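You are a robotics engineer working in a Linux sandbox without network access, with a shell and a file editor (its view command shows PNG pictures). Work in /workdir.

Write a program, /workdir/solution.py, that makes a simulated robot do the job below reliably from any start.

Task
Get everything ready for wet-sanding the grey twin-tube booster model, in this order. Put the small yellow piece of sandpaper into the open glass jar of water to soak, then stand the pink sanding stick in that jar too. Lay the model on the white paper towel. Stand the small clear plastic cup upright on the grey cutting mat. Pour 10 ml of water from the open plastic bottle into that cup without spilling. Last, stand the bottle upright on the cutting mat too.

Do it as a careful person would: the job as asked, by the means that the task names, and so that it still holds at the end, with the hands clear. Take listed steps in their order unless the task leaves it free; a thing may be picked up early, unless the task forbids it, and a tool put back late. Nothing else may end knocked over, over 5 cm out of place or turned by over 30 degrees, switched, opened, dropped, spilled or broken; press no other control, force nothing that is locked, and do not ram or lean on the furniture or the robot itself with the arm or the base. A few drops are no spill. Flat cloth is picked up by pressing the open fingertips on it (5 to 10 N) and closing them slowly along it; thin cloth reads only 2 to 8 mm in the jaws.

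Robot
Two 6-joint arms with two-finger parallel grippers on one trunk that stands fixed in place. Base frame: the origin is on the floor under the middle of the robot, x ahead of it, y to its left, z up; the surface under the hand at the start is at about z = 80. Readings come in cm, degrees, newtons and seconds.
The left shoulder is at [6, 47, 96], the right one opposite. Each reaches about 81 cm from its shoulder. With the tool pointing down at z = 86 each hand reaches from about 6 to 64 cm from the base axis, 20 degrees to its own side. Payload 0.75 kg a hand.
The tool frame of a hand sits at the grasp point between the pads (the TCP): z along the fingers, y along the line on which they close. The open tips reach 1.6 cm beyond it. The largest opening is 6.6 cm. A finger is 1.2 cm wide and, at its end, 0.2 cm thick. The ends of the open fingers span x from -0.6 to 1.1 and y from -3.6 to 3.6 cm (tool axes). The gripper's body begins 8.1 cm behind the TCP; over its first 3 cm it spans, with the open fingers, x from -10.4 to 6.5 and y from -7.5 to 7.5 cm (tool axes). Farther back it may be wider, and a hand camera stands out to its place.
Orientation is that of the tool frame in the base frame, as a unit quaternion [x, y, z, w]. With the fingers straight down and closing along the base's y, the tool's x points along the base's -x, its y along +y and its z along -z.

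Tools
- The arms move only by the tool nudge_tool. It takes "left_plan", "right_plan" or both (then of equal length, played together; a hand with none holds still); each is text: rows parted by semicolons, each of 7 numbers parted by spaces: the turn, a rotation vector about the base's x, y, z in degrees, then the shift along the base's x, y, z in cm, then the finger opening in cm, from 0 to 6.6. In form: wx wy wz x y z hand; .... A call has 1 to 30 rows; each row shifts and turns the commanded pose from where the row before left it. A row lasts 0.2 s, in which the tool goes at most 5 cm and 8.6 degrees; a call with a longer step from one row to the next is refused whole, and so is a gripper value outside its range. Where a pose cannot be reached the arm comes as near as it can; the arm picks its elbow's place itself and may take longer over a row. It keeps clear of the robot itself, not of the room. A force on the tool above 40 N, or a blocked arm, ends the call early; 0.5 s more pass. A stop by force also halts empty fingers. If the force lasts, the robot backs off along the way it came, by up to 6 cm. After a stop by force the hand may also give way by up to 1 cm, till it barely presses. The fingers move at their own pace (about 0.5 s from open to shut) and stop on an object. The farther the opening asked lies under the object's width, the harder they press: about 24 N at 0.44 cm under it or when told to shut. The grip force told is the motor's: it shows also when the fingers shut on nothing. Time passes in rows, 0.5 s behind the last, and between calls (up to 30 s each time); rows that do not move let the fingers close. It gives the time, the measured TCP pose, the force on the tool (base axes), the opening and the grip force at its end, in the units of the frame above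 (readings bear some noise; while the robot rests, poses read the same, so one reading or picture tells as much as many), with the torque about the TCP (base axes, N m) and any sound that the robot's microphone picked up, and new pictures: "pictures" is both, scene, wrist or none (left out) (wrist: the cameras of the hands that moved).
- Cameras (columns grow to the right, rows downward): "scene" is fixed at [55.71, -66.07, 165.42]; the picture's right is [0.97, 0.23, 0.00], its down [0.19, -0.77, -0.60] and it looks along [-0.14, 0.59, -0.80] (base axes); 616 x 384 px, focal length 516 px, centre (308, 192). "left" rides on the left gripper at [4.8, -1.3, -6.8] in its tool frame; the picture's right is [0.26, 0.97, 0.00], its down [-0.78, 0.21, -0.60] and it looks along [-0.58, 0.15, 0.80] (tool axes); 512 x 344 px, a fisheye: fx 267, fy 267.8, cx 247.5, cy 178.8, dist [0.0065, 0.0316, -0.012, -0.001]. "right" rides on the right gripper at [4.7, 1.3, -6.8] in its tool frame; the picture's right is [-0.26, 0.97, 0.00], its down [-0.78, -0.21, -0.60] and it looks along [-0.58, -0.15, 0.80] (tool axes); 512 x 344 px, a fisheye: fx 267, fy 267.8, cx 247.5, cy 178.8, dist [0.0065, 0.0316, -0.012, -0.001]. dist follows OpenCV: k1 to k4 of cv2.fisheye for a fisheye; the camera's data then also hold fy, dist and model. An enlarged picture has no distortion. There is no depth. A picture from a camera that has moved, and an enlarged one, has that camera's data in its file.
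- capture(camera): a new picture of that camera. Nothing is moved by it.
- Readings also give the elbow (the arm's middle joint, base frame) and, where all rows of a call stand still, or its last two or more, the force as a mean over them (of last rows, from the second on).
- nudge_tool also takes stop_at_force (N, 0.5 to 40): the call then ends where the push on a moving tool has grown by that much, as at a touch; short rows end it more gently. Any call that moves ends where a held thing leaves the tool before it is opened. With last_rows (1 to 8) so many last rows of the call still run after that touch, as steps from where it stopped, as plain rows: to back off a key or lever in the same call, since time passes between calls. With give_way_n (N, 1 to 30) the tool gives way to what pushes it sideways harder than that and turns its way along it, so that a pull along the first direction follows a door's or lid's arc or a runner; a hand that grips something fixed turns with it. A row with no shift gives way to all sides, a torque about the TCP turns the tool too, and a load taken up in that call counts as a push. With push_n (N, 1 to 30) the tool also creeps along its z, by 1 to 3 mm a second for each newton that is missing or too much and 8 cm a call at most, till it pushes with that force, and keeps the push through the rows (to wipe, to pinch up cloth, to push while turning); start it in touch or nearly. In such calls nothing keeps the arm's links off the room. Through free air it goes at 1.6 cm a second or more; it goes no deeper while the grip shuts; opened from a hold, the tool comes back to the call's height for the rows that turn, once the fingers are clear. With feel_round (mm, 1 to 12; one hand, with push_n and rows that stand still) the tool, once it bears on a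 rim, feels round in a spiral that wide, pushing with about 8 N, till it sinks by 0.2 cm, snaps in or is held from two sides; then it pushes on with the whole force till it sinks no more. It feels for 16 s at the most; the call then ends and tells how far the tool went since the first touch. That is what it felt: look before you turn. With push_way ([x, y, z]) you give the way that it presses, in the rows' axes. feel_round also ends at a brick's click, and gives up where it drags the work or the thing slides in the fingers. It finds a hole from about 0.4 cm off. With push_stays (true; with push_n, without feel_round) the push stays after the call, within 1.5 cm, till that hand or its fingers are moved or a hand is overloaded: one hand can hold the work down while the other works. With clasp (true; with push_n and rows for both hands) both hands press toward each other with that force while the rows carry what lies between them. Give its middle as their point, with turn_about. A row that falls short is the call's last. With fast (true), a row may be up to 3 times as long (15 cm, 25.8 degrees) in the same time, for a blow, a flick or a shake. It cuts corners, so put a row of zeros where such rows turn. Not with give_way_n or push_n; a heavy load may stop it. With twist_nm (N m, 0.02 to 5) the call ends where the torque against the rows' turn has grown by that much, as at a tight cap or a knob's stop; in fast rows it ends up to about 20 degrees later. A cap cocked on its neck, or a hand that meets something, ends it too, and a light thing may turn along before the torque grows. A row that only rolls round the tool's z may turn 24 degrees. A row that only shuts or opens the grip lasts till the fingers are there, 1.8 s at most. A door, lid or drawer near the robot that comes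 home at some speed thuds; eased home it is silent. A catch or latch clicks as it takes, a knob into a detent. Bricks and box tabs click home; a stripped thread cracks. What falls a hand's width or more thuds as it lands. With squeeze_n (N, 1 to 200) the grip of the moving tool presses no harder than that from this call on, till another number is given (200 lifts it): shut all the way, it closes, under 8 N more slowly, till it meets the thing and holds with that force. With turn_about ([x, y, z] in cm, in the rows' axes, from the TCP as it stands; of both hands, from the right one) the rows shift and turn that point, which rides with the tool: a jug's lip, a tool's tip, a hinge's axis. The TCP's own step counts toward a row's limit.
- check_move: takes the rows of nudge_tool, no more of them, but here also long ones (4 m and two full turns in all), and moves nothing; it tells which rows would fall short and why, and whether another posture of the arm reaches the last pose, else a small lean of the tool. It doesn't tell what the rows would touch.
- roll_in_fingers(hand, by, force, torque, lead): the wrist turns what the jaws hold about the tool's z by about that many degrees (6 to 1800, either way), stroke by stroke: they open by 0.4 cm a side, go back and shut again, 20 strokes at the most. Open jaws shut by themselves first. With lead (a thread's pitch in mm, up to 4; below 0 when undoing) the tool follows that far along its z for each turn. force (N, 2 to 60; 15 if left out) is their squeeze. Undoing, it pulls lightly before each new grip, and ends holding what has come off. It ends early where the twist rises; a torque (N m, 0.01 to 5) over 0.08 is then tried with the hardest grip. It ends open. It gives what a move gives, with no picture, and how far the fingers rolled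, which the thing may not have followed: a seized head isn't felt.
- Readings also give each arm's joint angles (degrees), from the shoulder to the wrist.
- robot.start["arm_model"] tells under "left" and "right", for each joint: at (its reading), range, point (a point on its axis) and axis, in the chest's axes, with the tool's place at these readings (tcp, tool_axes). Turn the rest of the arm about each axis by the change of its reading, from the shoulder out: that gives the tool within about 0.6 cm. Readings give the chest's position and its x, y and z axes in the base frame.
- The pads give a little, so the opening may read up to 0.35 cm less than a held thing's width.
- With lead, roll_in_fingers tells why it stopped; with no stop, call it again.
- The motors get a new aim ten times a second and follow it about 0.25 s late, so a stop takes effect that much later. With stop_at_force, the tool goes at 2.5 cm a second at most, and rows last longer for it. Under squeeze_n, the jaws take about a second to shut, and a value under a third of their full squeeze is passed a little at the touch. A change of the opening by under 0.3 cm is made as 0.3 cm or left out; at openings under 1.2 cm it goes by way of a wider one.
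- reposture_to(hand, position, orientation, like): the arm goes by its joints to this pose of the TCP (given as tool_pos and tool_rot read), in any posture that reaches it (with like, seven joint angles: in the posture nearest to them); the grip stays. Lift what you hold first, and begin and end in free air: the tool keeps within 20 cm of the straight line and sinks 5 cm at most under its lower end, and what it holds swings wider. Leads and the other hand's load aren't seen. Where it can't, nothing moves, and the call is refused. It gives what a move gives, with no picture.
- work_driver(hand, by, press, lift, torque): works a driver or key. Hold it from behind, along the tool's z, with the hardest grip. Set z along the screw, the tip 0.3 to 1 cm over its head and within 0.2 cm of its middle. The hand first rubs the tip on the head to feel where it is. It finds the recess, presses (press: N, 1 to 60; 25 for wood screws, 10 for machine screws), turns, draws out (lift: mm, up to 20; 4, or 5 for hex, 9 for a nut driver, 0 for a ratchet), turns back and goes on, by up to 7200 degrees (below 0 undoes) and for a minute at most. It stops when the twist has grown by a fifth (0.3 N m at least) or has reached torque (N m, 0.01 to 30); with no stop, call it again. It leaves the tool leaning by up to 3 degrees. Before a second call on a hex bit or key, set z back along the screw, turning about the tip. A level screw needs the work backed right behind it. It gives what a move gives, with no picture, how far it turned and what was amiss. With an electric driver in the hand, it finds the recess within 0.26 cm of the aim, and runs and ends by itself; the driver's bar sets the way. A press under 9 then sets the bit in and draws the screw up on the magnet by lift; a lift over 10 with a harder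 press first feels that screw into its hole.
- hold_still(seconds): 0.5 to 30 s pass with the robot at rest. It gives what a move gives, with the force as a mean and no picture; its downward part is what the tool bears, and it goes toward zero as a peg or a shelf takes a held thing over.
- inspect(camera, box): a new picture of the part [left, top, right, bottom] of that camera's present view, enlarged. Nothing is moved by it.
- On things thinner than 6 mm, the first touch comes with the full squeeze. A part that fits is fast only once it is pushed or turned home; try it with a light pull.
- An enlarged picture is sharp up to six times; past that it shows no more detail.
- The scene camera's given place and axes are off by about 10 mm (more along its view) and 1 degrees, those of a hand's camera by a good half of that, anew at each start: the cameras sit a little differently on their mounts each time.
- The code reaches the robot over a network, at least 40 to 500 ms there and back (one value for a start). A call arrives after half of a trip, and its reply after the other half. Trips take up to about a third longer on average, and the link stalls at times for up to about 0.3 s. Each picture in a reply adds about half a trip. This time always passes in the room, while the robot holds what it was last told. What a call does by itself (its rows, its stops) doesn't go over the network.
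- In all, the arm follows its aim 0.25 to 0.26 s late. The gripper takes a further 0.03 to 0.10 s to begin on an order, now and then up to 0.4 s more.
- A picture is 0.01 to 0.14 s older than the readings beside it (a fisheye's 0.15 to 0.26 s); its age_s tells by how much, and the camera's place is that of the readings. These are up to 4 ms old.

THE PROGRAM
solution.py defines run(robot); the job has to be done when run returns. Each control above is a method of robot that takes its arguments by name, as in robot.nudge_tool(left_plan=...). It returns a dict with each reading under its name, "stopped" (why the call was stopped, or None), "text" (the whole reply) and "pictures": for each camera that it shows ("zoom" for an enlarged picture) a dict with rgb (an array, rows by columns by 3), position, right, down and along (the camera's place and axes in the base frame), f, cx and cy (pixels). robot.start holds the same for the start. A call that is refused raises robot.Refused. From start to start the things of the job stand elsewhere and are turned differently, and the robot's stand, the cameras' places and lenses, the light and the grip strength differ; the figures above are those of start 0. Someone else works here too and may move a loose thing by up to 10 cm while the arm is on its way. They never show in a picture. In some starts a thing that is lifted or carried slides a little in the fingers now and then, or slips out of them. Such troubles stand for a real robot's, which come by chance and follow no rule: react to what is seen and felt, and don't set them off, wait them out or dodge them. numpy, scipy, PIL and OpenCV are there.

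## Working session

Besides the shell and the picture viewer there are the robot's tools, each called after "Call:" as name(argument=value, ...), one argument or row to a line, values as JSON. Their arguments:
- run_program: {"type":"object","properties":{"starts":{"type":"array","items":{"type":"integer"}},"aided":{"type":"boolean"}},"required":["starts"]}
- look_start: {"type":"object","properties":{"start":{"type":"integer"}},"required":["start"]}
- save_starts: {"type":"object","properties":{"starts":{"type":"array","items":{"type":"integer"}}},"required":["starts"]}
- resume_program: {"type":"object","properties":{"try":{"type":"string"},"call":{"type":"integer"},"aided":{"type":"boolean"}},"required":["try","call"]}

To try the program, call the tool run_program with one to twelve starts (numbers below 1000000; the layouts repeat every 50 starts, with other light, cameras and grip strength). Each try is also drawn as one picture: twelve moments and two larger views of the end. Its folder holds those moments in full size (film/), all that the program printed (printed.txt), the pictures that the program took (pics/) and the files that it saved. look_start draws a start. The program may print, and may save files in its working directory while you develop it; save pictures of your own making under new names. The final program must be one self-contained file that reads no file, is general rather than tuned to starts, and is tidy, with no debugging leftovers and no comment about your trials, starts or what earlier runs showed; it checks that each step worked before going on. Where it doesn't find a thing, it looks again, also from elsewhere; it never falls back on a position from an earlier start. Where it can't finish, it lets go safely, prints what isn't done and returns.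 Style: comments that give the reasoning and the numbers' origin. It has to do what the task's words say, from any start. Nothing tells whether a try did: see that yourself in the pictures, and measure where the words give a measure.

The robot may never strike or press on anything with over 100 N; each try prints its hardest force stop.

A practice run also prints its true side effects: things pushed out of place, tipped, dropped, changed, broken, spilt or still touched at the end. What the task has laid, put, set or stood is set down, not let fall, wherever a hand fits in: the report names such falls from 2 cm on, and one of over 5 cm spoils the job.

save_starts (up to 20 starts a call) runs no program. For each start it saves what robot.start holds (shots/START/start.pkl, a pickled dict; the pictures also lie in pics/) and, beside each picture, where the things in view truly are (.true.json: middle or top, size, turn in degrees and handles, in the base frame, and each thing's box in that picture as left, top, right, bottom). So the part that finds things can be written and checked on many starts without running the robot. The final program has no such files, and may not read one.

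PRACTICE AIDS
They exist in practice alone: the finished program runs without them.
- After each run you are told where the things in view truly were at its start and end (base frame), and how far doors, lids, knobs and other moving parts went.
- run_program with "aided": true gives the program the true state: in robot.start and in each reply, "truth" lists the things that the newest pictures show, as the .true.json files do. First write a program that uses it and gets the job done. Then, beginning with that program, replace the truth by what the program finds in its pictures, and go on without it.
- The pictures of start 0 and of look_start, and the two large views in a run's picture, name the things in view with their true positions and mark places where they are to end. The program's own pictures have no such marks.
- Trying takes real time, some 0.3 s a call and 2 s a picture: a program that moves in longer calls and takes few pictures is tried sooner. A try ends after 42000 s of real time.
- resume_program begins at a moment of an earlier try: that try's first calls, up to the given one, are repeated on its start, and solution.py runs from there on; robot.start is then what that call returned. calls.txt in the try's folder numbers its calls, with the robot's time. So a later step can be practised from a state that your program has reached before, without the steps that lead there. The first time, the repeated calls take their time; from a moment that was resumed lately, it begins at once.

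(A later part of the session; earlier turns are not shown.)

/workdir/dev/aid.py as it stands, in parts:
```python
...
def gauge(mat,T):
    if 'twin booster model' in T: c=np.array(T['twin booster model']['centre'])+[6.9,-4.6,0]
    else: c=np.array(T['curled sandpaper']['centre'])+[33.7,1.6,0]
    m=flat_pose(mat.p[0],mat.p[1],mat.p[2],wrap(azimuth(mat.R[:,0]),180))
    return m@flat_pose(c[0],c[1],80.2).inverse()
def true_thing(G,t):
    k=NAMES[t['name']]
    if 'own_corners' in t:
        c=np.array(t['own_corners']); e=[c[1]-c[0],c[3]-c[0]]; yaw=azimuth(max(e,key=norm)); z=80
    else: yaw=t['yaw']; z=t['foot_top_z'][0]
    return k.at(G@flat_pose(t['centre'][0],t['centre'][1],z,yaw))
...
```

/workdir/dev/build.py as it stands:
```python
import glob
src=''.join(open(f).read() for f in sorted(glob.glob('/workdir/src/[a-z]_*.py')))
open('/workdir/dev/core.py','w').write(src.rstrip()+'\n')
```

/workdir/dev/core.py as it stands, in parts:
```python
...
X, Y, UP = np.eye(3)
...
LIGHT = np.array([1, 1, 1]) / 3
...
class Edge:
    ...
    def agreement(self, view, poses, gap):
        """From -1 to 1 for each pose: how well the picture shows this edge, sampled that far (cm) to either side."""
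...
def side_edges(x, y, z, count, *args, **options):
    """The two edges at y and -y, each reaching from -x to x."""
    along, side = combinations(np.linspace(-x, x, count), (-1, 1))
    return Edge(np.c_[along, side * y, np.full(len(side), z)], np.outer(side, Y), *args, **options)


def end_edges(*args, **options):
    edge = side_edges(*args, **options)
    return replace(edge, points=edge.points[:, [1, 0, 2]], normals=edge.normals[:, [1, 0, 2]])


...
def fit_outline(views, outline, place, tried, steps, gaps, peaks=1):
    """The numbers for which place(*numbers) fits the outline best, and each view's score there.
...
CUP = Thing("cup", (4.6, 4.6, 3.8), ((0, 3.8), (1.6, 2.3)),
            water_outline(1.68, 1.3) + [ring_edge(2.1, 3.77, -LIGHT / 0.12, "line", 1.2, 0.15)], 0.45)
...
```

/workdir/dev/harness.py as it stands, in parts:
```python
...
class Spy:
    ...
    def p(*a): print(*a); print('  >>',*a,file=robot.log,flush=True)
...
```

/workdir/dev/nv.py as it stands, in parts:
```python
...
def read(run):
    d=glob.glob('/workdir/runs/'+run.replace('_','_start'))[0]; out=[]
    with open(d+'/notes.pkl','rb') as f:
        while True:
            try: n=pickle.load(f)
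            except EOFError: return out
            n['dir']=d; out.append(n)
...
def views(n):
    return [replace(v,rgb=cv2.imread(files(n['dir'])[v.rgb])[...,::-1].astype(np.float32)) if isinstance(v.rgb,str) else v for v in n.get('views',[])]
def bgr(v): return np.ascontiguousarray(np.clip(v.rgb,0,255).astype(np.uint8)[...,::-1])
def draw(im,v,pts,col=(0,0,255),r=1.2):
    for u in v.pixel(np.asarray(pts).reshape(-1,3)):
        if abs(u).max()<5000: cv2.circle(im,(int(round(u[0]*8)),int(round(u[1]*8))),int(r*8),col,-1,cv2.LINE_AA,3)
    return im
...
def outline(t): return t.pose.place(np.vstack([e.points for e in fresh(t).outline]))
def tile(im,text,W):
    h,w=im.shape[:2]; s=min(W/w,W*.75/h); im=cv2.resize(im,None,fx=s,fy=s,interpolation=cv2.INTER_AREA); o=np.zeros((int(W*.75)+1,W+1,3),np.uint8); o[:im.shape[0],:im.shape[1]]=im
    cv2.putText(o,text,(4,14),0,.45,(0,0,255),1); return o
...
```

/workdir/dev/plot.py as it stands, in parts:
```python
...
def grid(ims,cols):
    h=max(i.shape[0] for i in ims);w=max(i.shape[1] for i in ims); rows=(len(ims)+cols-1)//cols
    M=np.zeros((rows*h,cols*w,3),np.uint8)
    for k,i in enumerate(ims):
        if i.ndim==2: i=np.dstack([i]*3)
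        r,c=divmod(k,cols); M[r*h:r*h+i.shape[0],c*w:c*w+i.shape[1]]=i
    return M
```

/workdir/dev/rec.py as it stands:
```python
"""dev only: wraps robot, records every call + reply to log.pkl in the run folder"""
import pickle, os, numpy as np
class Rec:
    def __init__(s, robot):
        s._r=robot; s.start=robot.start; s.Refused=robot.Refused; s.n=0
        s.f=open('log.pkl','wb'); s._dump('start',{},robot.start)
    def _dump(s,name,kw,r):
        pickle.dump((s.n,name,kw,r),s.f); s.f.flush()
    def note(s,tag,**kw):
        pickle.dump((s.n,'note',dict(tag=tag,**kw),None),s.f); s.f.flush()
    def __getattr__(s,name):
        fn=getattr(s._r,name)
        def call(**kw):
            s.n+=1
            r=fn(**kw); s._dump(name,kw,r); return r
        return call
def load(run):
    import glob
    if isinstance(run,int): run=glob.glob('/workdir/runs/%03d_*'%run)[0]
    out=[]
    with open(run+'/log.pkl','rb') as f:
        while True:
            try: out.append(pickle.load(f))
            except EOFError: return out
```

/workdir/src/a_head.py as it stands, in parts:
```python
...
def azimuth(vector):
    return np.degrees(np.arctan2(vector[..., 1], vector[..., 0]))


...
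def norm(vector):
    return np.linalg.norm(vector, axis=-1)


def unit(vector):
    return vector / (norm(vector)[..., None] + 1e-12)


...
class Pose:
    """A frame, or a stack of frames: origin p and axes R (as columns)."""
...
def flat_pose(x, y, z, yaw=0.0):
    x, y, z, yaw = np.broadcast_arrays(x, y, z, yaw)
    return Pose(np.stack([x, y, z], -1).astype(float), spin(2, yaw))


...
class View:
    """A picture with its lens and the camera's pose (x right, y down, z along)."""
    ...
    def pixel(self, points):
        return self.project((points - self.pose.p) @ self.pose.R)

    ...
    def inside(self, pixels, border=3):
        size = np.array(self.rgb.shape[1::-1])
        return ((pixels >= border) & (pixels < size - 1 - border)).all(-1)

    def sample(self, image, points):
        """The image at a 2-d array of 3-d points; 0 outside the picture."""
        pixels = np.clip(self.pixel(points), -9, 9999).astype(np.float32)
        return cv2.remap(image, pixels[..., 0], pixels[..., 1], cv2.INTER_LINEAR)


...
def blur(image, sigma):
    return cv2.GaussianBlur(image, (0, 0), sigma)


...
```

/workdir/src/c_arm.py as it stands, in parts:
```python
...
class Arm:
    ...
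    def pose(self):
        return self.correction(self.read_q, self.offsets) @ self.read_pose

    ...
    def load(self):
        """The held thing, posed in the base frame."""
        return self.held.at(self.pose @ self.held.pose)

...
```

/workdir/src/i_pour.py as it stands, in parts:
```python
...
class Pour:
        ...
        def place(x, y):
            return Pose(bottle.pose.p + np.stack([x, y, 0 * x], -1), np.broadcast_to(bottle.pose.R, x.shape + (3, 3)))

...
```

```bash
cd /workdir; cat src/j_job.py dev/harness.py dev/nv.py dev/aid.py solution.py; ls; ls runs 2>/dev/null | tail -30
```

```text
# ---------------------------------------------------------------- the job

NEAR = 5.5  # from this far before a grasp the fingertips are still clear of even the bottle
LIFT = 4.0  # things are carried low, in case they slip
TRIES = 4


class Job:
    def __init__(self, robot):
        self.bench = Bench(robot)
        self.things = self.bench.things
        self.lookout, self.planner = Lookout(self.bench), Planner(self.bench)
        self.grasps = self.origin = None  # of the thing that was last picked up
        self.poured = 0.0

    def changed(self, planned):
        """Whether anything has turned out to be elsewhere than a plan took it to be."""
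        return any(self.things[name].strayed(thing) > 1.5 for name, thing in planned.items())

    # -- picking up

    def approach(self, arm, kind, hold, trusting):
        """Bring the hand near its grasp in stages, looking again at each. False if a new plan is needed."""
        planned = dict(self.things)
        for back, height in ((LOOK_BACK, HIGH - 3), (LOOK_BACK, 0), (NEAR, 0)):
            pose = self.bench.raised(arm, (self.things[kind.name].pose @ hold).backed(back), height)
            if back == NEAR:
                arm.line(pose, 0.6)
            else:
                self.bench.travel(arm, pose, height)
            arm.rest()
            seen = self.lookout.glance(self.things[kind.name].middle, kind, arm)
            lost = not (seen or trusting or height)
            if lost or self.changed(planned):
                arm.line(arm.pose.backed(LOOK_BACK - back), 0.6)
                if lost:
                    self.lookout.find(kind)
                return False
        return True

    def close_on(self, arm, thing, hold):
        pose = thing.pose @ hold
        arm.line(pose.backed(2.5), 0.4)
        arm.settle(pose.backed(2.5))
        arm.line(pose, 0.3, free=False)
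        note("at", name=thing.name, miss=arm.pose.p - pose.p, thing=thing)
        if thing.name != PAPER.name:
            arm.grip(0, 6, squeeze_n=self.grasps.squeeze)
            return
        # Flat stuff comes up if the fingertips press on it while they close slowly.
        for opening in (2.6, 2.3, 2.0, 1.6, 1.2, 0):
            try:
                arm.grip(opening, 2, push_n=5, push_way=[0, 0, -1])
            except Trouble:
                pass  # as the paper folds the grip slackens, which the robot takes for a loss; the width will tell

    def holds(self, arm):
        return self.grasps.width[0] < arm.width < self.grasps.width[1]

    def take(self, kind, grasps, goal, relay=True):
        """Pick a thing up so that it can be brought to goal(arm, hold, posture); the arm is returned."""
        trusting = False
        for _ in range(2 * TRIES):
            thing = self.things[kind.name]
            _, arm, hold = self.planner.choose(thing, grasps, goal)
            if arm is None and relay and kind.profile:
                aside, relay = self.planner.relay_goal(thing, grasps, goal), False
                self.set_down(self.take(kind, grasps, aside, False), aside)
                continue
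            if arm is None:
                raise Trouble(f"no hand can get at the {kind.name}")
            self.bench.park(self.bench.other(arm))
            arm.opening = grasps.opening
            if self.approach(arm, kind, hold, trusting):
                break
            trusting = self.things[kind.name].strayed(thing) < 1.5
        else:
            raise Trouble(f"the {kind.name} does not stay where it is seen")
        self.grasps, self.origin = grasps, self.things[kind.name]
        self.close_on(arm, self.origin, hold)
        arm.held = (FOLDED_PAPER if kind is PAPER else kind).at(arm.pose.inverse() @ self.origin.pose)
        del self.things[kind.name]
        note("width", name=kind.name, width=arm.width, side=arm.side)
        if self.holds(arm):
            arm.line((self.origin.pose @ hold).shifted(LIFT * UP), 0.4, free=kind is not PAPER)
            if kind is PAPER:
                arm.reposture(arm.q)  # the pressing has shifted the commanded pose by an unknown amount
        self.check_hold(arm)
        return arm

    def check_hold(self, arm):
        arm.rest()
        note("width", name=arm.held.name, width=arm.width, side=arm.side)
        if not self.holds(arm):
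            raise Trouble(f"the {arm.held.name} is not in the fingers, which read {arm.width:.2f} cm")
        if arm.held.name in (STICK.name, MODEL.name, BOTTLE.name):
            self.lookout.gauge(arm)

    # -- putting down

    def carry(self, arm, goal, before, target=None):
        """Bring the held thing to before(its pose at the goal), till a look there changes nothing.

        Its pose at the goal is returned. That goes with the target, if there is one.
        """
        for _ in range(TRIES):
            planned, held = dict(self.things), arm.held
            pose, worth = goal(arm, arm.hold, arm.q)
            if worth < IMPOSSIBLE:
                raise Trouble(f"the {held.name} cannot be brought to its place as it is held")
            self.bench.travel(arm, before(pose) @ arm.hold, lowest=0, upright=target is not JAR, pace=0.7)
            self.check_hold(arm)
            seen = self.lookout.glance(self.things[target.name].middle if target else pose.p, target, arm)
            if target and not seen:
                raise Trouble(f"the {target.name} is not to be seen where it was")
            if not self.changed(planned) and arm.held.strayed(held) < 1.5:
                return self.things[target.name].pose @ planned[target.name].pose.inverse() @ pose if target else pose
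        raise Trouble(f"the place for the {arm.held.name} keeps changing")

    def let_go(self, arm, opening):
        thing, arm.held = arm.load, None
        arm.grip(opening, 4)
        self.things[thing.name] = thing
        arm.line(arm.pose.backed(7), 0.5, free=False)

    def set_down(self, arm, goal, target=None):
        pose = self.carry(arm, goal, lambda pose: pose.shifted(LIFT * UP), target)
        arm.line(pose.shifted(UP) @ arm.hold, 0.4)
        arm.settle(pose.shifted(UP) @ arm.hold)
        arm.line(pose.shifted(-0.1 * UP) @ arm.hold, 0.2, free=False)
        name = arm.held.name
        note("down", name=name, miss=arm.load.pose.p - pose.p)
        self.let_go(arm, self.grasps.opening)
        self.things[name] = self.things[name].at(pose)

    def put_in_jar(self, arm, goal, opening):
        def over_mouth(pose):
            points = arm.held.at(pose).points
            lowest = points[points[:, 2] < points[:, 2].min() + 0.6].mean(0)
            return pose.shifted(self.things[JAR.name].pose.p + (JAR.height + 1.8) * UP - lowest)

        pose = self.carry(arm, goal, over_mouth, JAR)
        arm.settle(over_mouth(pose) @ arm.hold)
        arm.line(pose @ arm.hold, 0.3, free=False)
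        self.let_go(arm, opening)

    def recover(self):
        """Leave both hands empty and parked. What one still holds goes back to where it was taken from."""
        for arm in sorted(self.bench.arms, key=lambda arm: arm.held is not None):
            if arm.held:
                arm.rest()
                if self.holds(arm):
                    self.set_down(arm, lambda *_: (self.origin.pose, 1))
                else:
                    below = arm.load.pose.p
                    self.let_go(arm, self.grasps.opening)
                    self.things[self.origin.name] = self.origin.at(Pose(at_height(below, TABLE), self.origin.pose.R))
            self.bench.park(arm)

    # -- the steps, each followed by its check

    def soak_paper(self):
        arm = self.take(PAPER, paper_grasps(), self.planner.paper_goal)
        self.planner.vacant.append(self.origin.pose.p)
        self.put_in_jar(arm, self.planner.paper_goal, 1.2)

    def paper_soaks(self):
        spots = self.lookout.paper_in_jar()
        if spots is not None:
            self.planner.paper_spots = spots
            del self.things[PAPER.name]
        return spots is not None

    def stand_stick(self):
        arm = self.take(STICK, stick_grasps(), self.planner.stick_goal)
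        self.planner.vacant.append(self.origin.pose.p)
        self.put_in_jar(arm, self.planner.stick_goal, self.grasps.opening)

    def stick_stands(self):
        stick = self.lookout.stick_in_jar()
        if stick:
            self.things[STICK.name] = stick
        return stick is not None

    def lay_model(self):
        self.set_down(self.take(MODEL, model_grasps(), self.planner.model_goal), self.planner.model_goal, TOWEL)

    def model_lies(self):
        self.lookout.confirm(MODEL)
        on_towel = self.things[TOWEL.name].pose.inverse().place(self.things[MODEL.name].points)
        return (np.abs(on_towel[:, :2]) < np.array(TOWEL.size[:2]) / 2 + 0.5).all()

    def stand_cup(self):
        goal = self.planner.cup_goal()
        arm = self.take(CUP, cup_grasps(), goal)
        self.planner.vacant.append(self.origin.pose.p)
        self.set_down(arm, goal)

    def on_mat(self, kind):
        self.lookout.confirm(kind)
        on_mat = self.bench.mat.inverse().place(self.things[kind.name].points)
        return (np.abs(on_mat[:, :2]) < MAT_HALF + 0.3).all()

    def pour_and_stand_bottle(self):
        pours = DOSE - self.poured > 1
        arm = self.take(BOTTLE, bottle_grasps(), self.planner.pour_and_stand if pours else self.planner.bottle_goal)
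        if pours:
            self.pour(arm)
        self.set_down(arm, self.planner.bottle_goal)

    def pour(self, arm):
        for _ in range(TRIES):
            if arm.hold.p[2] > LABEL_TOP:
                raise Trouble("the bottle has slid too far down in the fingers")
            planned, held = dict(self.things), arm.held
            pour = Pour(self.lookout, self.planner, arm)
            pour.take_places()
            self.check_hold(arm)
            if not self.lookout.glance(self.things[CUP.name].middle, CUP, pour.watcher):
                raise Trouble("the cup is not to be seen where it was")
            if not self.changed(planned) and arm.held.strayed(held) < 1.5:
                break
        else:
            raise Trouble("the place for pouring keeps changing")
        try:
            pour.run(DOSE - self.poured)
        finally:
            self.poured += pour.poured
        print(f"poured {self.poured:.1f} ml")
        self.bench.park(pour.watcher)

    def attempt(self, kind, step, done):
        """Do a step till its check holds, tidying up and looking for the thing anew after each mishap."""
        for _ in range(TRIES):
            try:
                step()
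            except Trouble as trouble:
                print(f"trying again, as {trouble}")
                self.recover()
            if done():
                return
            self.lookout.find(kind)
        raise Trouble(f"{TRIES} tries with the {kind.name} failed")


def run(robot):
    left = ["sandpaper into the jar", "sanding stick into the jar", "model onto the towel", "cup onto the mat",
            "10 ml into the cup, bottle onto the mat"]
    job = None
    try:
        job = Job(robot)
        job.bench.calibrate()
        job.lookout.survey([BOTTLE, JAR, CUP, MODEL, STICK, PAPER, TOWEL])
        for step in ((PAPER, job.soak_paper, job.paper_soaks), (STICK, job.stand_stick, job.stick_stands),
                     (MODEL, job.lay_model, job.model_lies), (CUP, job.stand_cup, lambda: job.on_mat(CUP)),
                     (BOTTLE, job.pour_and_stand_bottle, lambda: job.on_mat(BOTTLE) and DOSE - job.poured < 1)):
            job.attempt(*step)
            print("done:", left.pop(0))
        job.bench.park_both()
    except (Trouble, robot.Refused) as trouble:
        print(f"giving up, as {trouble}\nnot done: " + "; ".join(left))
        if job:
            job.recover()
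"""dev only: runs core.run with notes, truth logging and saved states"""
import core, pickle, time, glob, os, traceback, numpy as np, cv2
from core import *
np.set_printoptions(precision=2,suppress=True,linewidth=200)
class Spy:
    def __init__(s,robot,n=0):
        s._r=robot; s.start=robot.start; s.Refused=robot.Refused; s.n=n; s.T={}; s.pics={}; s.f=open('notes.pkl','wb'); s.t=0; s.log=open('log.txt','w'); s.seen(robot.start); s.t0=time.time()
    def seen(s,r):
        for t in (r.get('truth') or []):
            if 'centre' in t: s.T[t['name']]=t
        s.t=r.get('time',s.t)
        for k,p in (r.get('pictures') or {}).items(): s.pics[key(p['rgb'])]='%03d_%s'%(s.n,k)
    def __getattr__(s,name):
        fn=getattr(s._r,name)
        def call(**kw):
            s.n+=1; t=time.time(); r=fn(**kw); s.seen(r)
            side=[k[:-5] for k in kw if k.endswith('_plan')]; x=''
            if side: k=side[0]; x='%s rows %d pos %s F %s w %.2f'%(k,kw[k+'_plan'].count(';')+1,r[k+'_tool_pos'],r[k+'_force'],r[k+'_gripper_width'])
            extra=[l for l in r.get('text','').split('\n') if 'sound' in l or 'heard' in l]
            print(s.n,'%.1f real %.0f +%.1f'%(s.t,time.time()-s.t0,time.time()-t),name,kw.get('camera',''),x,r.get('stopped') or '',extra or '',file=s.log,flush=True)
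            return r
        return call
    def note(s,tag,**kw):
        if 'views' in kw: kw['views']=[replace(v,rgb=s.pics.get(key(v.rgb),v.rgb)) for v in kw['views']]
        pickle.dump(dict(kw,tag=tag,call=s.n,t=s.t,truth=dict(s.T)),s.f); s.f.flush()
        print('    #',tag,' '.join(f'{k}={short(v)}' for k,v in kw.items() if k not in('views','spots')),file=s.log,flush=True)
def key(rgb): return np.asarray(rgb[::37,::41]).astype(np.uint8).tobytes()
def short(v):
    if isinstance(v,Thing): return str(v.pose.p)+('%.0f'%azimuth(v.pose.R[:,0]) if v.turning else '')
    if isinstance(v,tuple): return '/'.join(short(x) for x in v)
    if isinstance(v,(float,np.floating)): return '%.2f'%v
    return str(v)
def owners(job): return [job.bench,*job.bench.arms]
def save(job,robot):
    for o in owners(job): o.robot=None
    pickle.dump(job,open('state_%03d.pkl'%robot.n,'wb'))
    for o in owners(job): o.robot=robot
def restore(path,robot):
    job=pickle.load(open(path,'rb'))
    for o in owners(job): o.robot=robot
    for n,t in job.things.items():
        for k in KINDS:
            if k.name==n and k.size==t.size: job.things[n]=k.at(t.pose)
    return job
KINDS=(PAPER,FOLDED_PAPER,STICK,TOWEL,MODEL,JAR,CUP,BOTTLE)
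def spy(robot,n=0):
    robot=Spy(robot,n); core.note=robot.note
    def p(*a): print(*a); print('  >>',*a,file=robot.log,flush=True)
    core.print=p
    if not hasattr(Job,'_attempt'): Job._attempt=Job.attempt
    def attempt(job,kind,*a):
        save(job,robot); robot.note('step',name=kind.name,mat=job.bench.mat.p); Job._attempt(job,kind,*a)
    Job.attempt=attempt
    return robot
def dry():
    """everything but the water: tilts only to 45 degrees"""
    def run(self,amount):
        held=self.arm.held
        view,seen,sure=self.cup_view(); self.things[CUP.name]=seen; c=cup_content(view,seen); core.note('level',content=c[0],clear=c[1])
        self.tilt_to(45,.6); self.look_at_neck(); self.tilt_to(0,.8); self.arm.held=held; self.poured=amount
    Pour.run=run
"""show noted views with the fitted outlines: nv.py RUN_START 'python filter on n' cols width"""
from harness import *; from plot import grid
import sys
def read(run):
    d=glob.glob('/workdir/runs/'+run.replace('_','_start'))[0]; out=[]
    with open(d+'/notes.pkl','rb') as f:
        while True:
            try: n=pickle.load(f)
            except EOFError: return out
            n['dir']=d; out.append(n)
import functools
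@functools.lru_cache(None)
def files(d):
    calls=[int(l.split()[0]) for l in open(d+'/log.txt') if ' inspect ' in l and l[0].isdigit()]
    return dict(zip(['%03d_zoom'%c for c in calls],sorted(glob.glob(d+'/pics/*_zoom.png'))[-len(calls):]))
def views(n):
    return [replace(v,rgb=cv2.imread(files(n['dir'])[v.rgb])[...,::-1].astype(np.float32)) if isinstance(v.rgb,str) else v for v in n.get('views',[])]
def bgr(v): return np.ascontiguousarray(np.clip(v.rgb,0,255).astype(np.uint8)[...,::-1])
def draw(im,v,pts,col=(0,0,255),r=1.2):
    for u in v.pixel(np.asarray(pts).reshape(-1,3)):
        if abs(u).max()<5000: cv2.circle(im,(int(round(u[0]*8)),int(round(u[1]*8))),int(r*8),col,-1,cv2.LINE_AA,3)
    return im
def fresh(t):
    return [k for k in KINDS if k.name==t.name and k.size==t.size][0].at(t.pose)
def outline(t): return t.pose.place(np.vstack([e.points for e in fresh(t).outline]))
def tile(im,text,W):
    h,w=im.shape[:2]; s=min(W/w,W*.75/h); im=cv2.resize(im,None,fx=s,fy=s,interpolation=cv2.INTER_AREA); o=np.zeros((int(W*.75)+1,W+1,3),np.uint8); o[:im.shape[0],:im.shape[1]]=im
    cv2.putText(o,text,(4,14),0,.45,(0,0,255),1); return o
def picture(n,v,W,marks=True):
    im=bgr(v)
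    for k,c in (('stayed',(0,200,0)),('moved',(0,0,255))):
        if k in n and marks: draw(im,v,outline(n[k][0]),c)
    if 'spots' in n and marks: draw(im,v,n['spots'],(255,0,0),.7)
    return tile(im,'%s %d %s %s'%(n['dir'].split('start')[1],n['call'],n['tag'],n.get('name','')[-6:]),W)
if __name__=='__main__':
    cols,W=int(sys.argv[3]),int(sys.argv[4]); ims=[]
    for run in sys.argv[1].split(','):
        for n in read(run):
            if eval(sys.argv[2],dict(tag=n['tag'],name=n.get('name',''),call=n['call'],n=n)): ims+=[picture(n,v,W,len(sys.argv)<6) for v in views(n)]
    print(len(ims)); cv2.imwrite('/workdir/dev/m.png',grid(ims[:24],cols))
"""dev only: truth mapped into the calibrated world, saved calibration for resumed runs"""
from core import *; from rec import Rec
import pickle,os
np.set_printoptions(precision=2,suppress=True,linewidth=200)
NAMES={'curled sandpaper':PAPER,'fine sanding stick':STICK,'twin booster model':MODEL,'paper towel':TOWEL,'rinse jar':JAR,'water cup':CUP,'water bottle':BOTTLE}
def gauge(mat,T):
    if 'twin booster model' in T: c=np.array(T['twin booster model']['centre'])+[6.9,-4.6,0]
    else: c=np.array(T['curled sandpaper']['centre'])+[33.7,1.6,0]
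    m=flat_pose(mat.p[0],mat.p[1],mat.p[2],wrap(azimuth(mat.R[:,0]),180))
    return m@flat_pose(c[0],c[1],80.2).inverse()
def true_thing(G,t):
    k=NAMES[t['name']]
    if 'own_corners' in t:
        c=np.array(t['own_corners']); e=[c[1]-c[0],c[3]-c[0]]; yaw=azimuth(max(e,key=norm)); z=80
    else: yaw=t['yaw']; z=t['foot_top_z'][0]
    return k.at(G@flat_pose(t['centre'][0],t['centre'][1],z,yaw))
class Spy(Rec):
    """keeps the newest truth"""
    def __init__(s,robot):
        s.T={}; super().__init__(robot); s.T0=dict(s.T)
    def _dump(s,name,kw,r):
        super()._dump(name,kw,r)
        s.last=r
        for t in (r.get('truth') or []):
            if 'centre' in t: s.T[t['name']]=t
def show(robot,*names):
    robot.capture(camera='scene')
    for n in names:
        t=robot.T[n]; print('   TRUE',n,{k:v for k,v in t.items() if k not in('name','box','size','corners')})
from rec import load
def resumed(robot,run):
    """Bench for a resumed run, from the calibration that the run saved"""
    run='/workdir/runs/'+run; C=pickle.load(open(run+'/cal.pkl','rb'))
    import glob
    for other in sorted(glob.glob('/workdir/runs/*_'+run.split('_')[-1]+'/log.pkl')):
        with open(other,'rb') as f: st=pickle.load(f)[3]
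        if st['time']==0: break
    now=robot.start; robot.start=st
    b=Bench.__new__(Bench); b.robot=robot; b.left,b.right=b.arms=Arm(robot,'left'),Arm(robot,'right')
    b.mat,b.scene,b.things=C['mat'],C['scene'],C['things']
    r=robot.hold_still(seconds=.5)
    for a,(o,m) in zip(b.arms,C['cal']):
        a.offsets,a.mount=o,m; a.read(r); a.reposture(a.q)
    return b,C['G']
import sys; sys.path.insert(0,'/workdir/dev')
import core, harness
def run(robot):
    harness.dry(); core.run(harness.spy(robot))
dev
pics
runs
shots
solution.py
src
start0
004_start8
005_start0
005_start8
006_start9
007_start0
008_start10
008_start11
008_start15
008_start17
008_start2
008_start22
008_start25
008_start34
008_start4
008_start7
009_start3
010_start3
011_start3
012_start3
013_start3
014_start3
015_start3
016_start3
017_start3
018_start3
019_start3
020_start0
020_start11
020_start29
020_start3
```

```bash
cd /workdir/dev; python3 build.py; python3 nv.py 020_0,020_11 "tag=='survey'" 4 480 nomarks; cat ../runs/020_start0/log.txt | grep -n "survey" | head -20
```

```text
16
53:    # survey name=bottle moved=[43.5  -3.78 80.  ]/1.43
54:    # survey name=jar moved=[34.85 -9.58 80.  ]/1.31
55:    # survey name=cup moved=[44.07  3.93 80.  ]/0.49
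56:    # survey name=model moved=[60.62 -9.72 80.2 ]54/1.22
57:    # survey name=sanding stick moved=[31.92  6.38 80.  ]-98/1.41
58:    # survey name=sandpaper moved=[ 33.62 -16.38  80.  ]-122/1.64
59:    # survey name=paper towel moved=[ 42.86 -10.75  80.  ]89/1.01
```

View /workdir/dev/m.png

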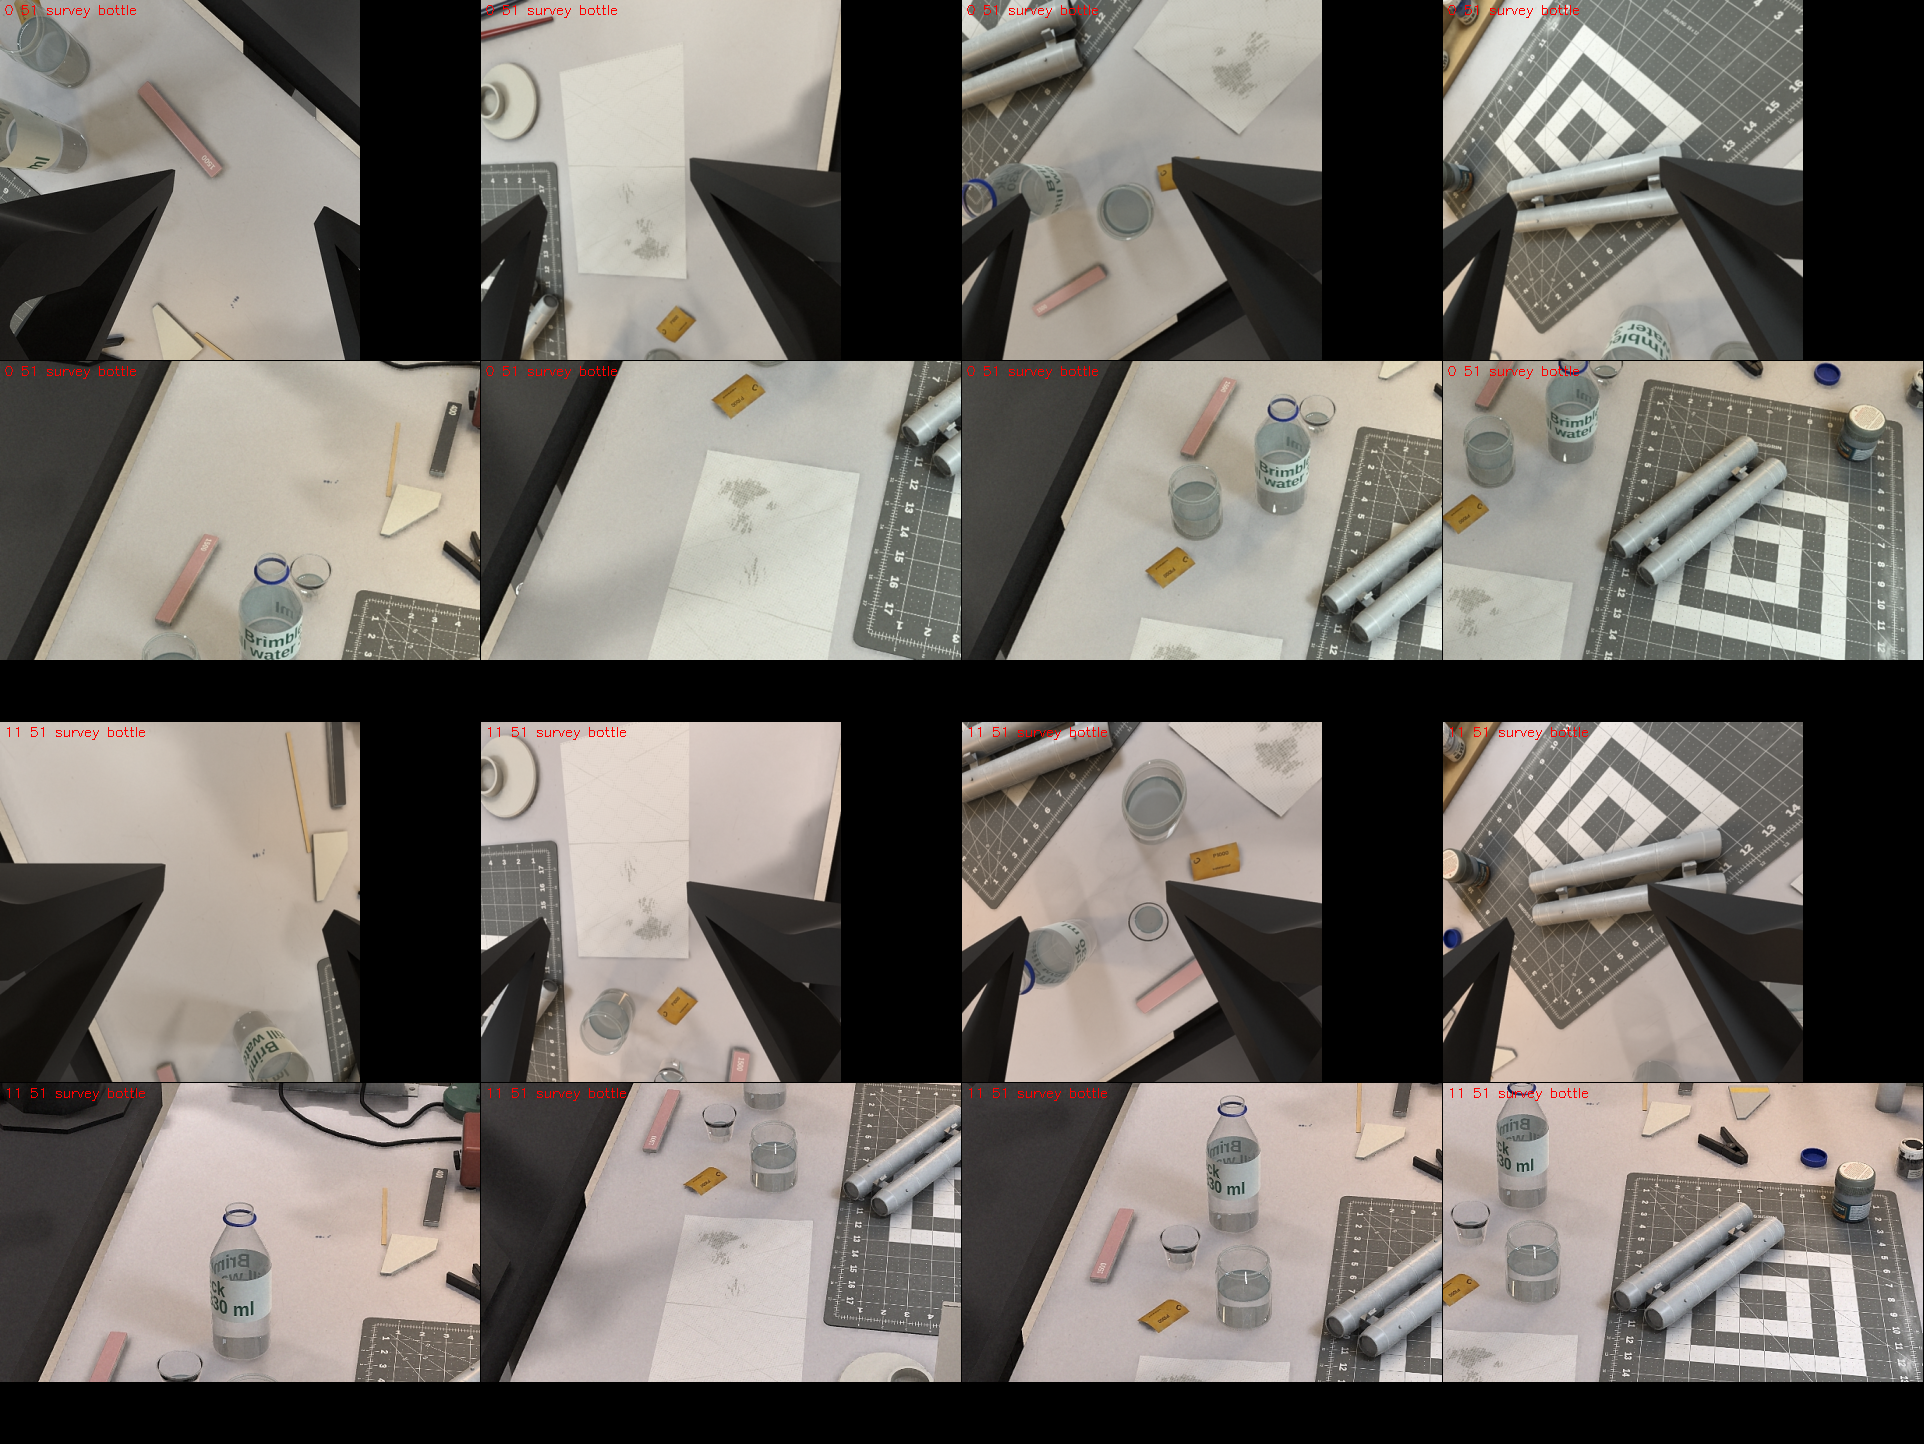

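```bash
cd /workdir/dev; ls ../shots | tr '\n' ' '; cat plot.py; cat > u1.py <<'E'
from nv import *
import pickle,glob
ims=[]
for s in list(range(0,35)):
    st=pickle.load(open(f'/workdir/shots/{s}/start.pkl','rb')); v=View.of(st['pictures']['scene'])
    ims.append(tile(bgr(v),'%d %s'%(s,np.round(v.pose.p)),320)[:202])
cv2.imwrite('m.png',grid(ims,6))
E
python3 u1.py
```

```text
0 1 10 11 12 13 14 15 16 17 18 19 2 20 21 22 23 24 25 26 27 28 29 3 30 31 32 33 34 4 5 6 7 8 9 import cv2,numpy as np
def plot(series,w=600,h=260,title='',dots=True):
    """series: list of (x,y)"""
    im=np.full((h,w,3),255,np.uint8); X=np.concatenate([np.asarray(s[0],float) for s in series]);Y=np.concatenate([np.asarray(s[1],float) for s in series])
    x0,x1,y0,y1=np.nanmin(X),np.nanmax(X)+1e-9,np.nanmin(Y),np.nanmax(Y)+1e-9
    f=lambda x,y:(int(45+(x-x0)/(x1-x0)*(w-55)),int(h-20-(y-y0)/(y1-y0)*(h-40)))
    for v in np.linspace(y0,y1,5): cv2.line(im,f(x0,v),f(x1,v),(225,225,225)); cv2.putText(im,'%.2f'%v,(0,f(x0,v)[1]),0,.35,(0,0,0))
    for v in np.linspace(x0,x1,7): cv2.line(im,f(v,y0),f(v,y1),(225,225,225)); cv2.putText(im,'%.1f'%v,(f(v,y0)[0]-12,h-5),0,.35,(0,0,0))
    cols=[(200,0,0),(0,0,220),(0,150,0),(0,140,220),(160,0,160),(120,120,0),(0,0,0)]
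    for k,(x,y) in enumerate(series):
        pts=[f(a,b) for a,b in zip(x,y) if np.isfinite(b)]
        for a,b in zip(pts,pts[1:]): cv2.line(im,a,b,cols[k%7],1,cv2.LINE_AA)
        if dots:
            for a in pts: cv2.circle(im,a,2,cols[k%7],-1)
    cv2.putText(im,title,(50,12),0,.45,(0,0,0)); return im
def grid(ims,cols):
    h=max(i.shape[0] for i in ims);w=max(i.shape[1] for i in ims); rows=(len(ims)+cols-1)//cols
    M=np.zeros((rows*h,cols*w,3),np.uint8)
    for k,i in enumerate(ims):
        if i.ndim==2: i=np.dstack([i]*3)
        r,c=divmod(k,cols); M[r*h:r*h+i.shape[0],c*w:c*w+i.shape[1]]=i
    return M
```

View /workdir/dev/m.png

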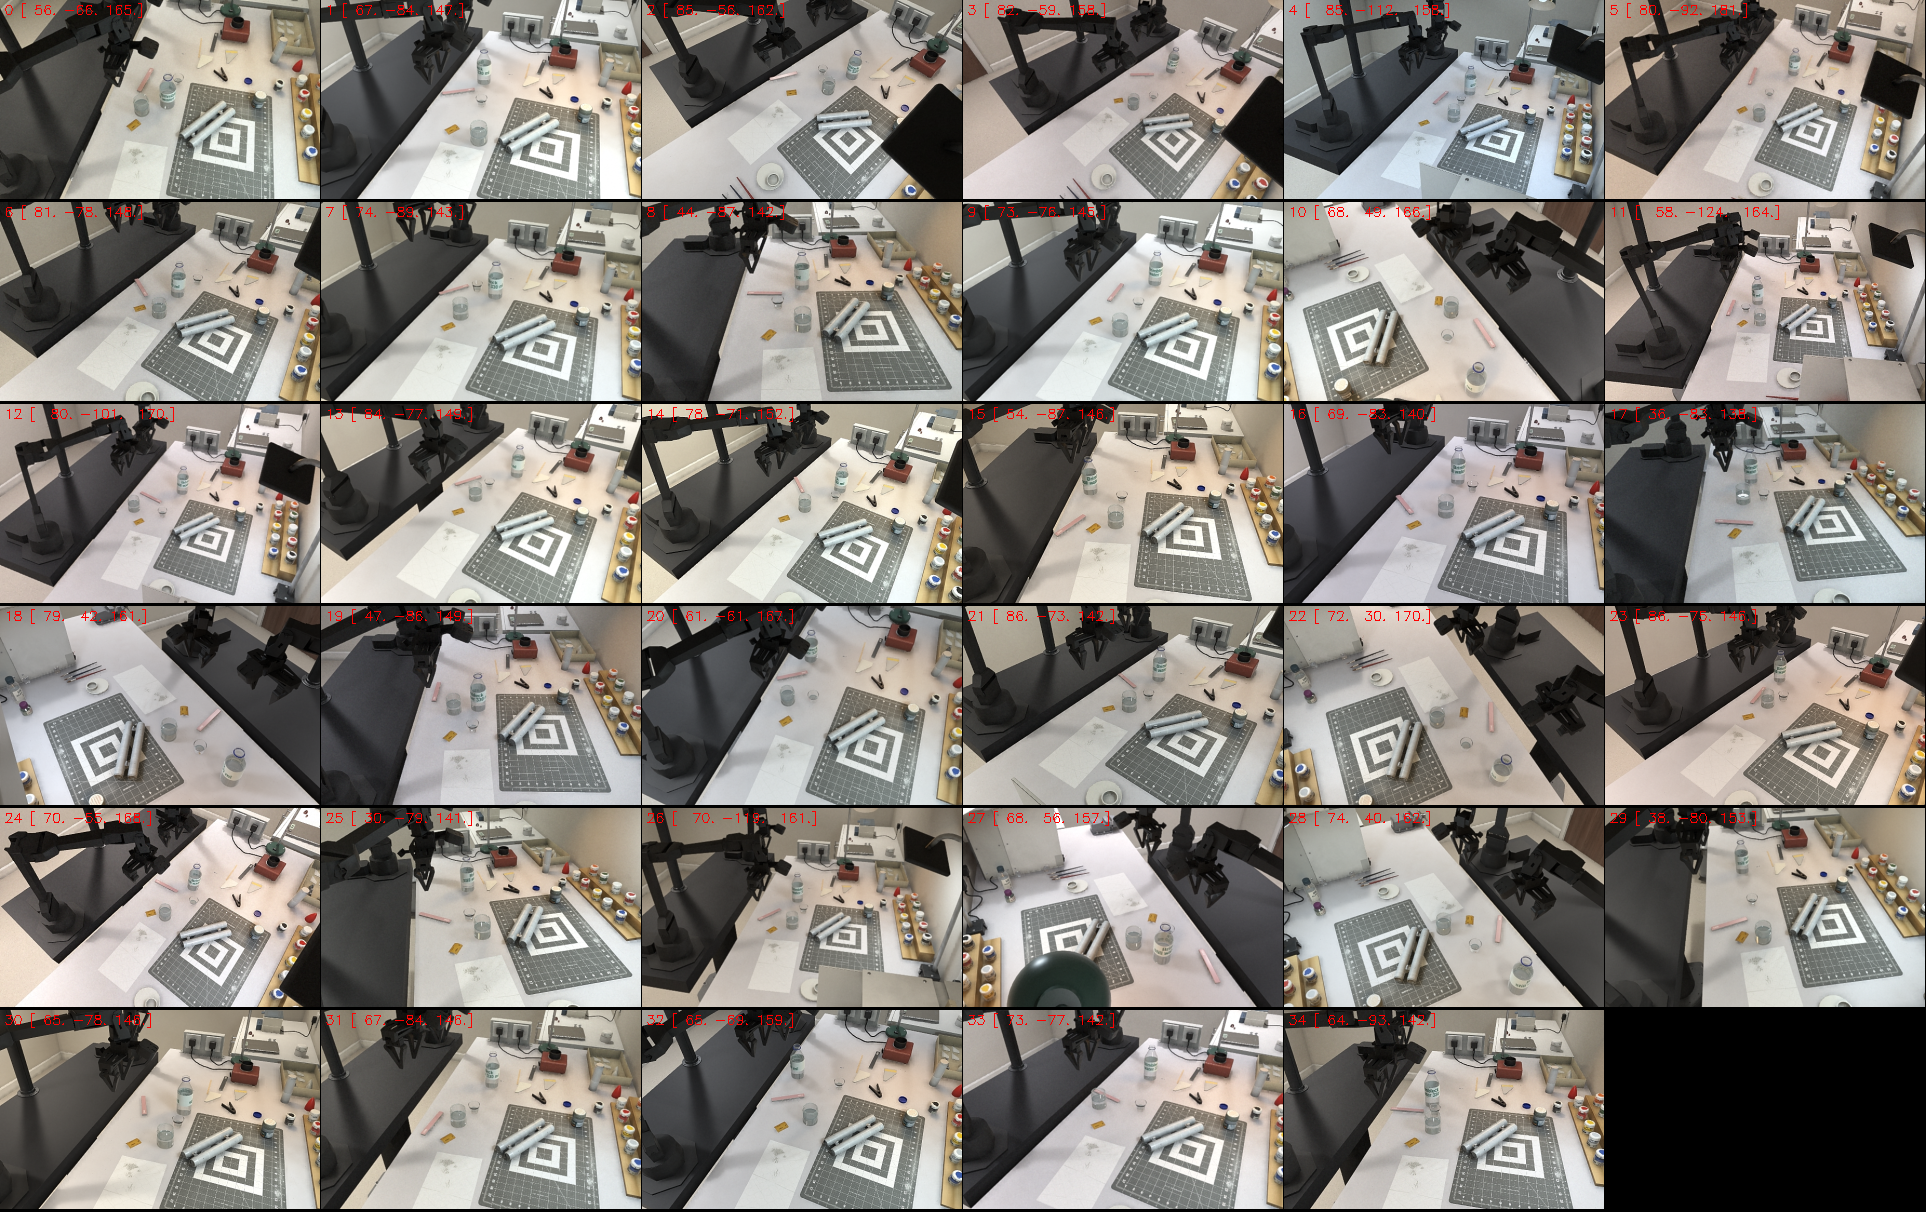

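```bash
cd /workdir/dev; cat > u2.py <<'E'
from nv import *
import aid
for run in ('020_0','020_3','020_11','020_29'):
    N=read(run); st=[n for n in N if n['tag']=='step'][0]; n=[n for n in N if n['tag']=='survey'][0]
    job=pickle.load(open(sorted(glob.glob(n['dir']+'/state_*'))[0],'rb'))
    G=aid.gauge(job.bench.mat,n['truth']); t=aid.true_thing(G,n['truth']['paper towel'])
    print(run,t.pose.p,azimuth(t.pose.R[:,0]))
    for k,v in enumerate(views(n)):
        L=blur(np.log(v.rgb+8),2.5)
        for e in (side_edges(12,7.75,0.1,20,LIGHT),end_edges(6,14,.1,10,LIGHT)):
            a=t.pose.place(e.points-0.7*e.normals); b=t.pose.place(e.points+0.7*e.normals)
            ok=v.inside(v.pixel(a))&v.inside(v.pixel(b))
            if ok.sum()<6: continue
            d=(v.sample(L,a[None])-v.sample(L,b[None]))[0][ok]; d=d[np.abs(d).max(1)<.4]
            if len(d)<5: continue
            print('  ',k,len(d),'light',np.percentile(d@LIGHT,[10,50,90]).round(3)*100,'green',np.percentile(d@[-.5,1,-.5],[10,50,90]).round(3)*100,'r-b',np.percentile(d@[1,0,-1],[10,50,90]).round(3)*100)
E
python3 u2.py
```

```text
020_0 [ 41.1  -36.87  79.97] -86.39830804246282
   1 38 light [ 4.5  8.3 10.8] green [0.7 0.8 1.2] r-b [-0.2  0.6  2.2]
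   1 20 light [ 5.6  9.7 11.7] green [0.7 1.  1.2] r-b [-1.  -0.4  0.1]
   2 9 light [6.7 7.7 9.7] green [0.7 1.1 1.3] r-b [0.1 0.7 1.4]
   2 10 light [ 8.   9.6 10.8] green [0.8 1.  1.2] r-b [0.1 0.5 1.3]
   5 28 light [ 9.4 10.6 13.2] green [0.7 1.  1.4] r-b [-0.1  0.3  1. ]
   5 10 light [10.8 11.6 12.9] green [0.9 1.  1.2] r-b [-0.6 -0.3  0.2]
   6 10 light [10.9 11.8 13. ] green [0.7 1.  1.4] r-b [-0.7 -0.2  0.2]
   7 6 light [ 9.9 10.6 11.2] green [1.  1.1 1.3] r-b [0.4 1.  1.2]
   7 10 light [10.5 12.2 13.1] green [0.8 1.  1.3] r-b [-0.3  0.2  0.9]
020_3 [ 39.93 -37.12  80.03] -87.22844373847254
   1 38 light [ 4.8  9.3 12.2] green [0.4 1.  1.3] r-b [-0.   0.7  2.2]
   1 17 light [ 2.2  8.4 11.7] green [-0.4  1.1  1.3] r-b [-0.1  0.2  0.6]
   2 11 light [2.8 8.1 9.5] green [-0.4  0.8  1.1] r-b [0.7 1.1 1.9]
   2 9 light [ 1.1  9.  10.5] green [0.8 1.2 1.3] r-b [-0.   0.6  1.7]
   3 6 light [6.5 7.1 7.7] green [1.  1.1 1.2] r-b [0.5 0.8 1. ]
   3 9 light [7.4 8.  9.1] green [0.9 1.1 1.2] r-b [-0.1  0.3  1.2]
   5 38 light [ 8.5 10.2 12. ] green [0.9 1.1 1.4] r-b [0.3 0.6 1. ]
   5 17 light [ 9.  10.  12.1] green [0.8 1.1 1.2] r-b [-0.3  0.3  0.6]
   6 10 light [ 7.9  8.9 11.9] green [1.  1.2 1.3] r-b [0.2 0.5 0.8]
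   6 10 light [ 8.8 10.4 12.1] green [1.  1.2 1.5] r-b [-0.5 -0.   0.9]
   7 11 light [10.7 11.4 11.9] green [0.9 1.1 1.3] r-b [0.7 1.  1.3]
   7 10 light [ 9.7 10.7 12.1] green [0.9 1.4 1.5] r-b [-0.   0.6  0.9]
020_11 [ 40.71 -42.05  80.03] -86.92406869126155
   1 36 light [ 5.9  8.6 10.8] green [0.9 1.1 1.3] r-b [0.4 1.2 2.6]
   1 14 light [ 9.8 10.6 11.6] green [1.  1.1 1.2] r-b [-0.4  0.6  1.1]
   2 10 light [ 8.6 10.7 12. ] green [1.  1.1 1.2] r-b [0.2 0.9 1.5]
   5 37 light [ 9.5 11.6 13. ] green [0.8 1.1 1.4] r-b [-0.1  0.5  1. ]
   5 10 light [ 8.6  9.9 11.7] green [1.  1.2 1.3] r-b [-0.7  0.   1. ]
   6 10 light [ 8.8 10.2 12.3] green [0.9 1.2 1.3] r-b [-0.6 -0.1  0.9]
   7 10 light [ 9.2 10.3 12.4] green [0.8 1.1 1.3] r-b [-0.8 -0.   1.3]
020_29 [ 45.69 -41.67  80.05] -86.32033458578663
   1 40 light [ 4.   9.5 11.2] green [0.9 1.  1.2] r-b [0.2 1.2 3.4]
   1 14 light [10.6 11.5 12.9] green [0.9 1.1 1.2] r-b [-0.1  0.4  1.3]
   5 30 light [ 9.7 11.4 13.1] green [0.9 1.1 1.3] r-b [0.  0.5 1.5]
   5 10 light [10.  12.6 15.3] green [0.9 1.1 1.3] r-b [-1.  -0.7  0.7]
   6 8 light [11.8 12.8 15.4] green [0.9 1.1 1.2] r-b [-0.8 -0.2  0.8]
```

```bash
cd /workdir/dev; cat > u3.py <<'E'
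from nv import *
import aid
def crop(v,p,r,W=240):
    """virtual close-up of a view round a point"""
    d=norm(p-v.pose.p); z=unit(p-v.pose.p); x=unit(np.cross(z,UP)); y=np.cross(z,x)
    w=View(None,Pose(v.pose.p,np.stack([x,y,z],1)),np.ones(2)*W/2/r*d,np.ones(2)*W/2)
    g=(np.stack(np.meshgrid(np.arange(W),np.arange(W)),-1)-W/2)/w.focal
    pts=v.pose.p+(g[...,:1]*x+g[...,1:]*y+z)*d
    w.rgb=v.sample(v.rgb,pts); return w
def truth(n,name):
    job=pickle.load(open(sorted(glob.glob(n['dir']+'/state_*'))[0],'rb'))
    T0=[m for m in read(n['dir'].split('/')[-1].replace('start',''))if m['tag']=='survey'][0]['truth']
    return aid.true_thing(aid.gauge(job.bench.mat,T0),n['truth'][name])
if __name__=='__main__':
  ims=[]
  for run in ('020_0','020_3','020_11','020_29'):
    for n in read(run):
        if (n['tag']=='survey' and n['views']) or (run=='020_3' and (n.get('name')=='cup' or n['tag']=='cup') and n.get('views')):
            t=truth(n,'water cup')
            for v in views(n):
                if not v.inside(v.pixel(t.middle),5): continue
                w=crop(v,t.middle,3.6); el=np.degrees(np.arccos(unit(v.pose.p-t.middle)[2]))
                b,s=fit_outline([v],CUP.outline,lambda x,y:flat_pose(x,y,t.pose.p[2]),t.pose.p[:2],(1,1),(.25,.12))
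                parts=[e.agreement(v,flat_pose(b[:1],b[1:],t.pose.p[2]),.12)[0] for e in CUP.outline]
                im=bgr(w); draw(im,w,outline(t)[::2],r=.8)
                cv2.putText(im,'%s %d z%.0f d%.0f'%(run[4:],n['call'],el,norm(v.pose.p-t.middle)),(2,12),0,.45,(255,0,0)); cv2.putText(im,'%.2f %s e%.2f'%(s[0],np.round(parts,1),norm(b-t.pose.p[:2])),(2,234),0,.42,(255,0,0)); ims.append(im)
  print(len(ims)); cv2.imwrite('m.png',grid(ims[:48],8))
E
python3 u3.py
```

```text
43
```

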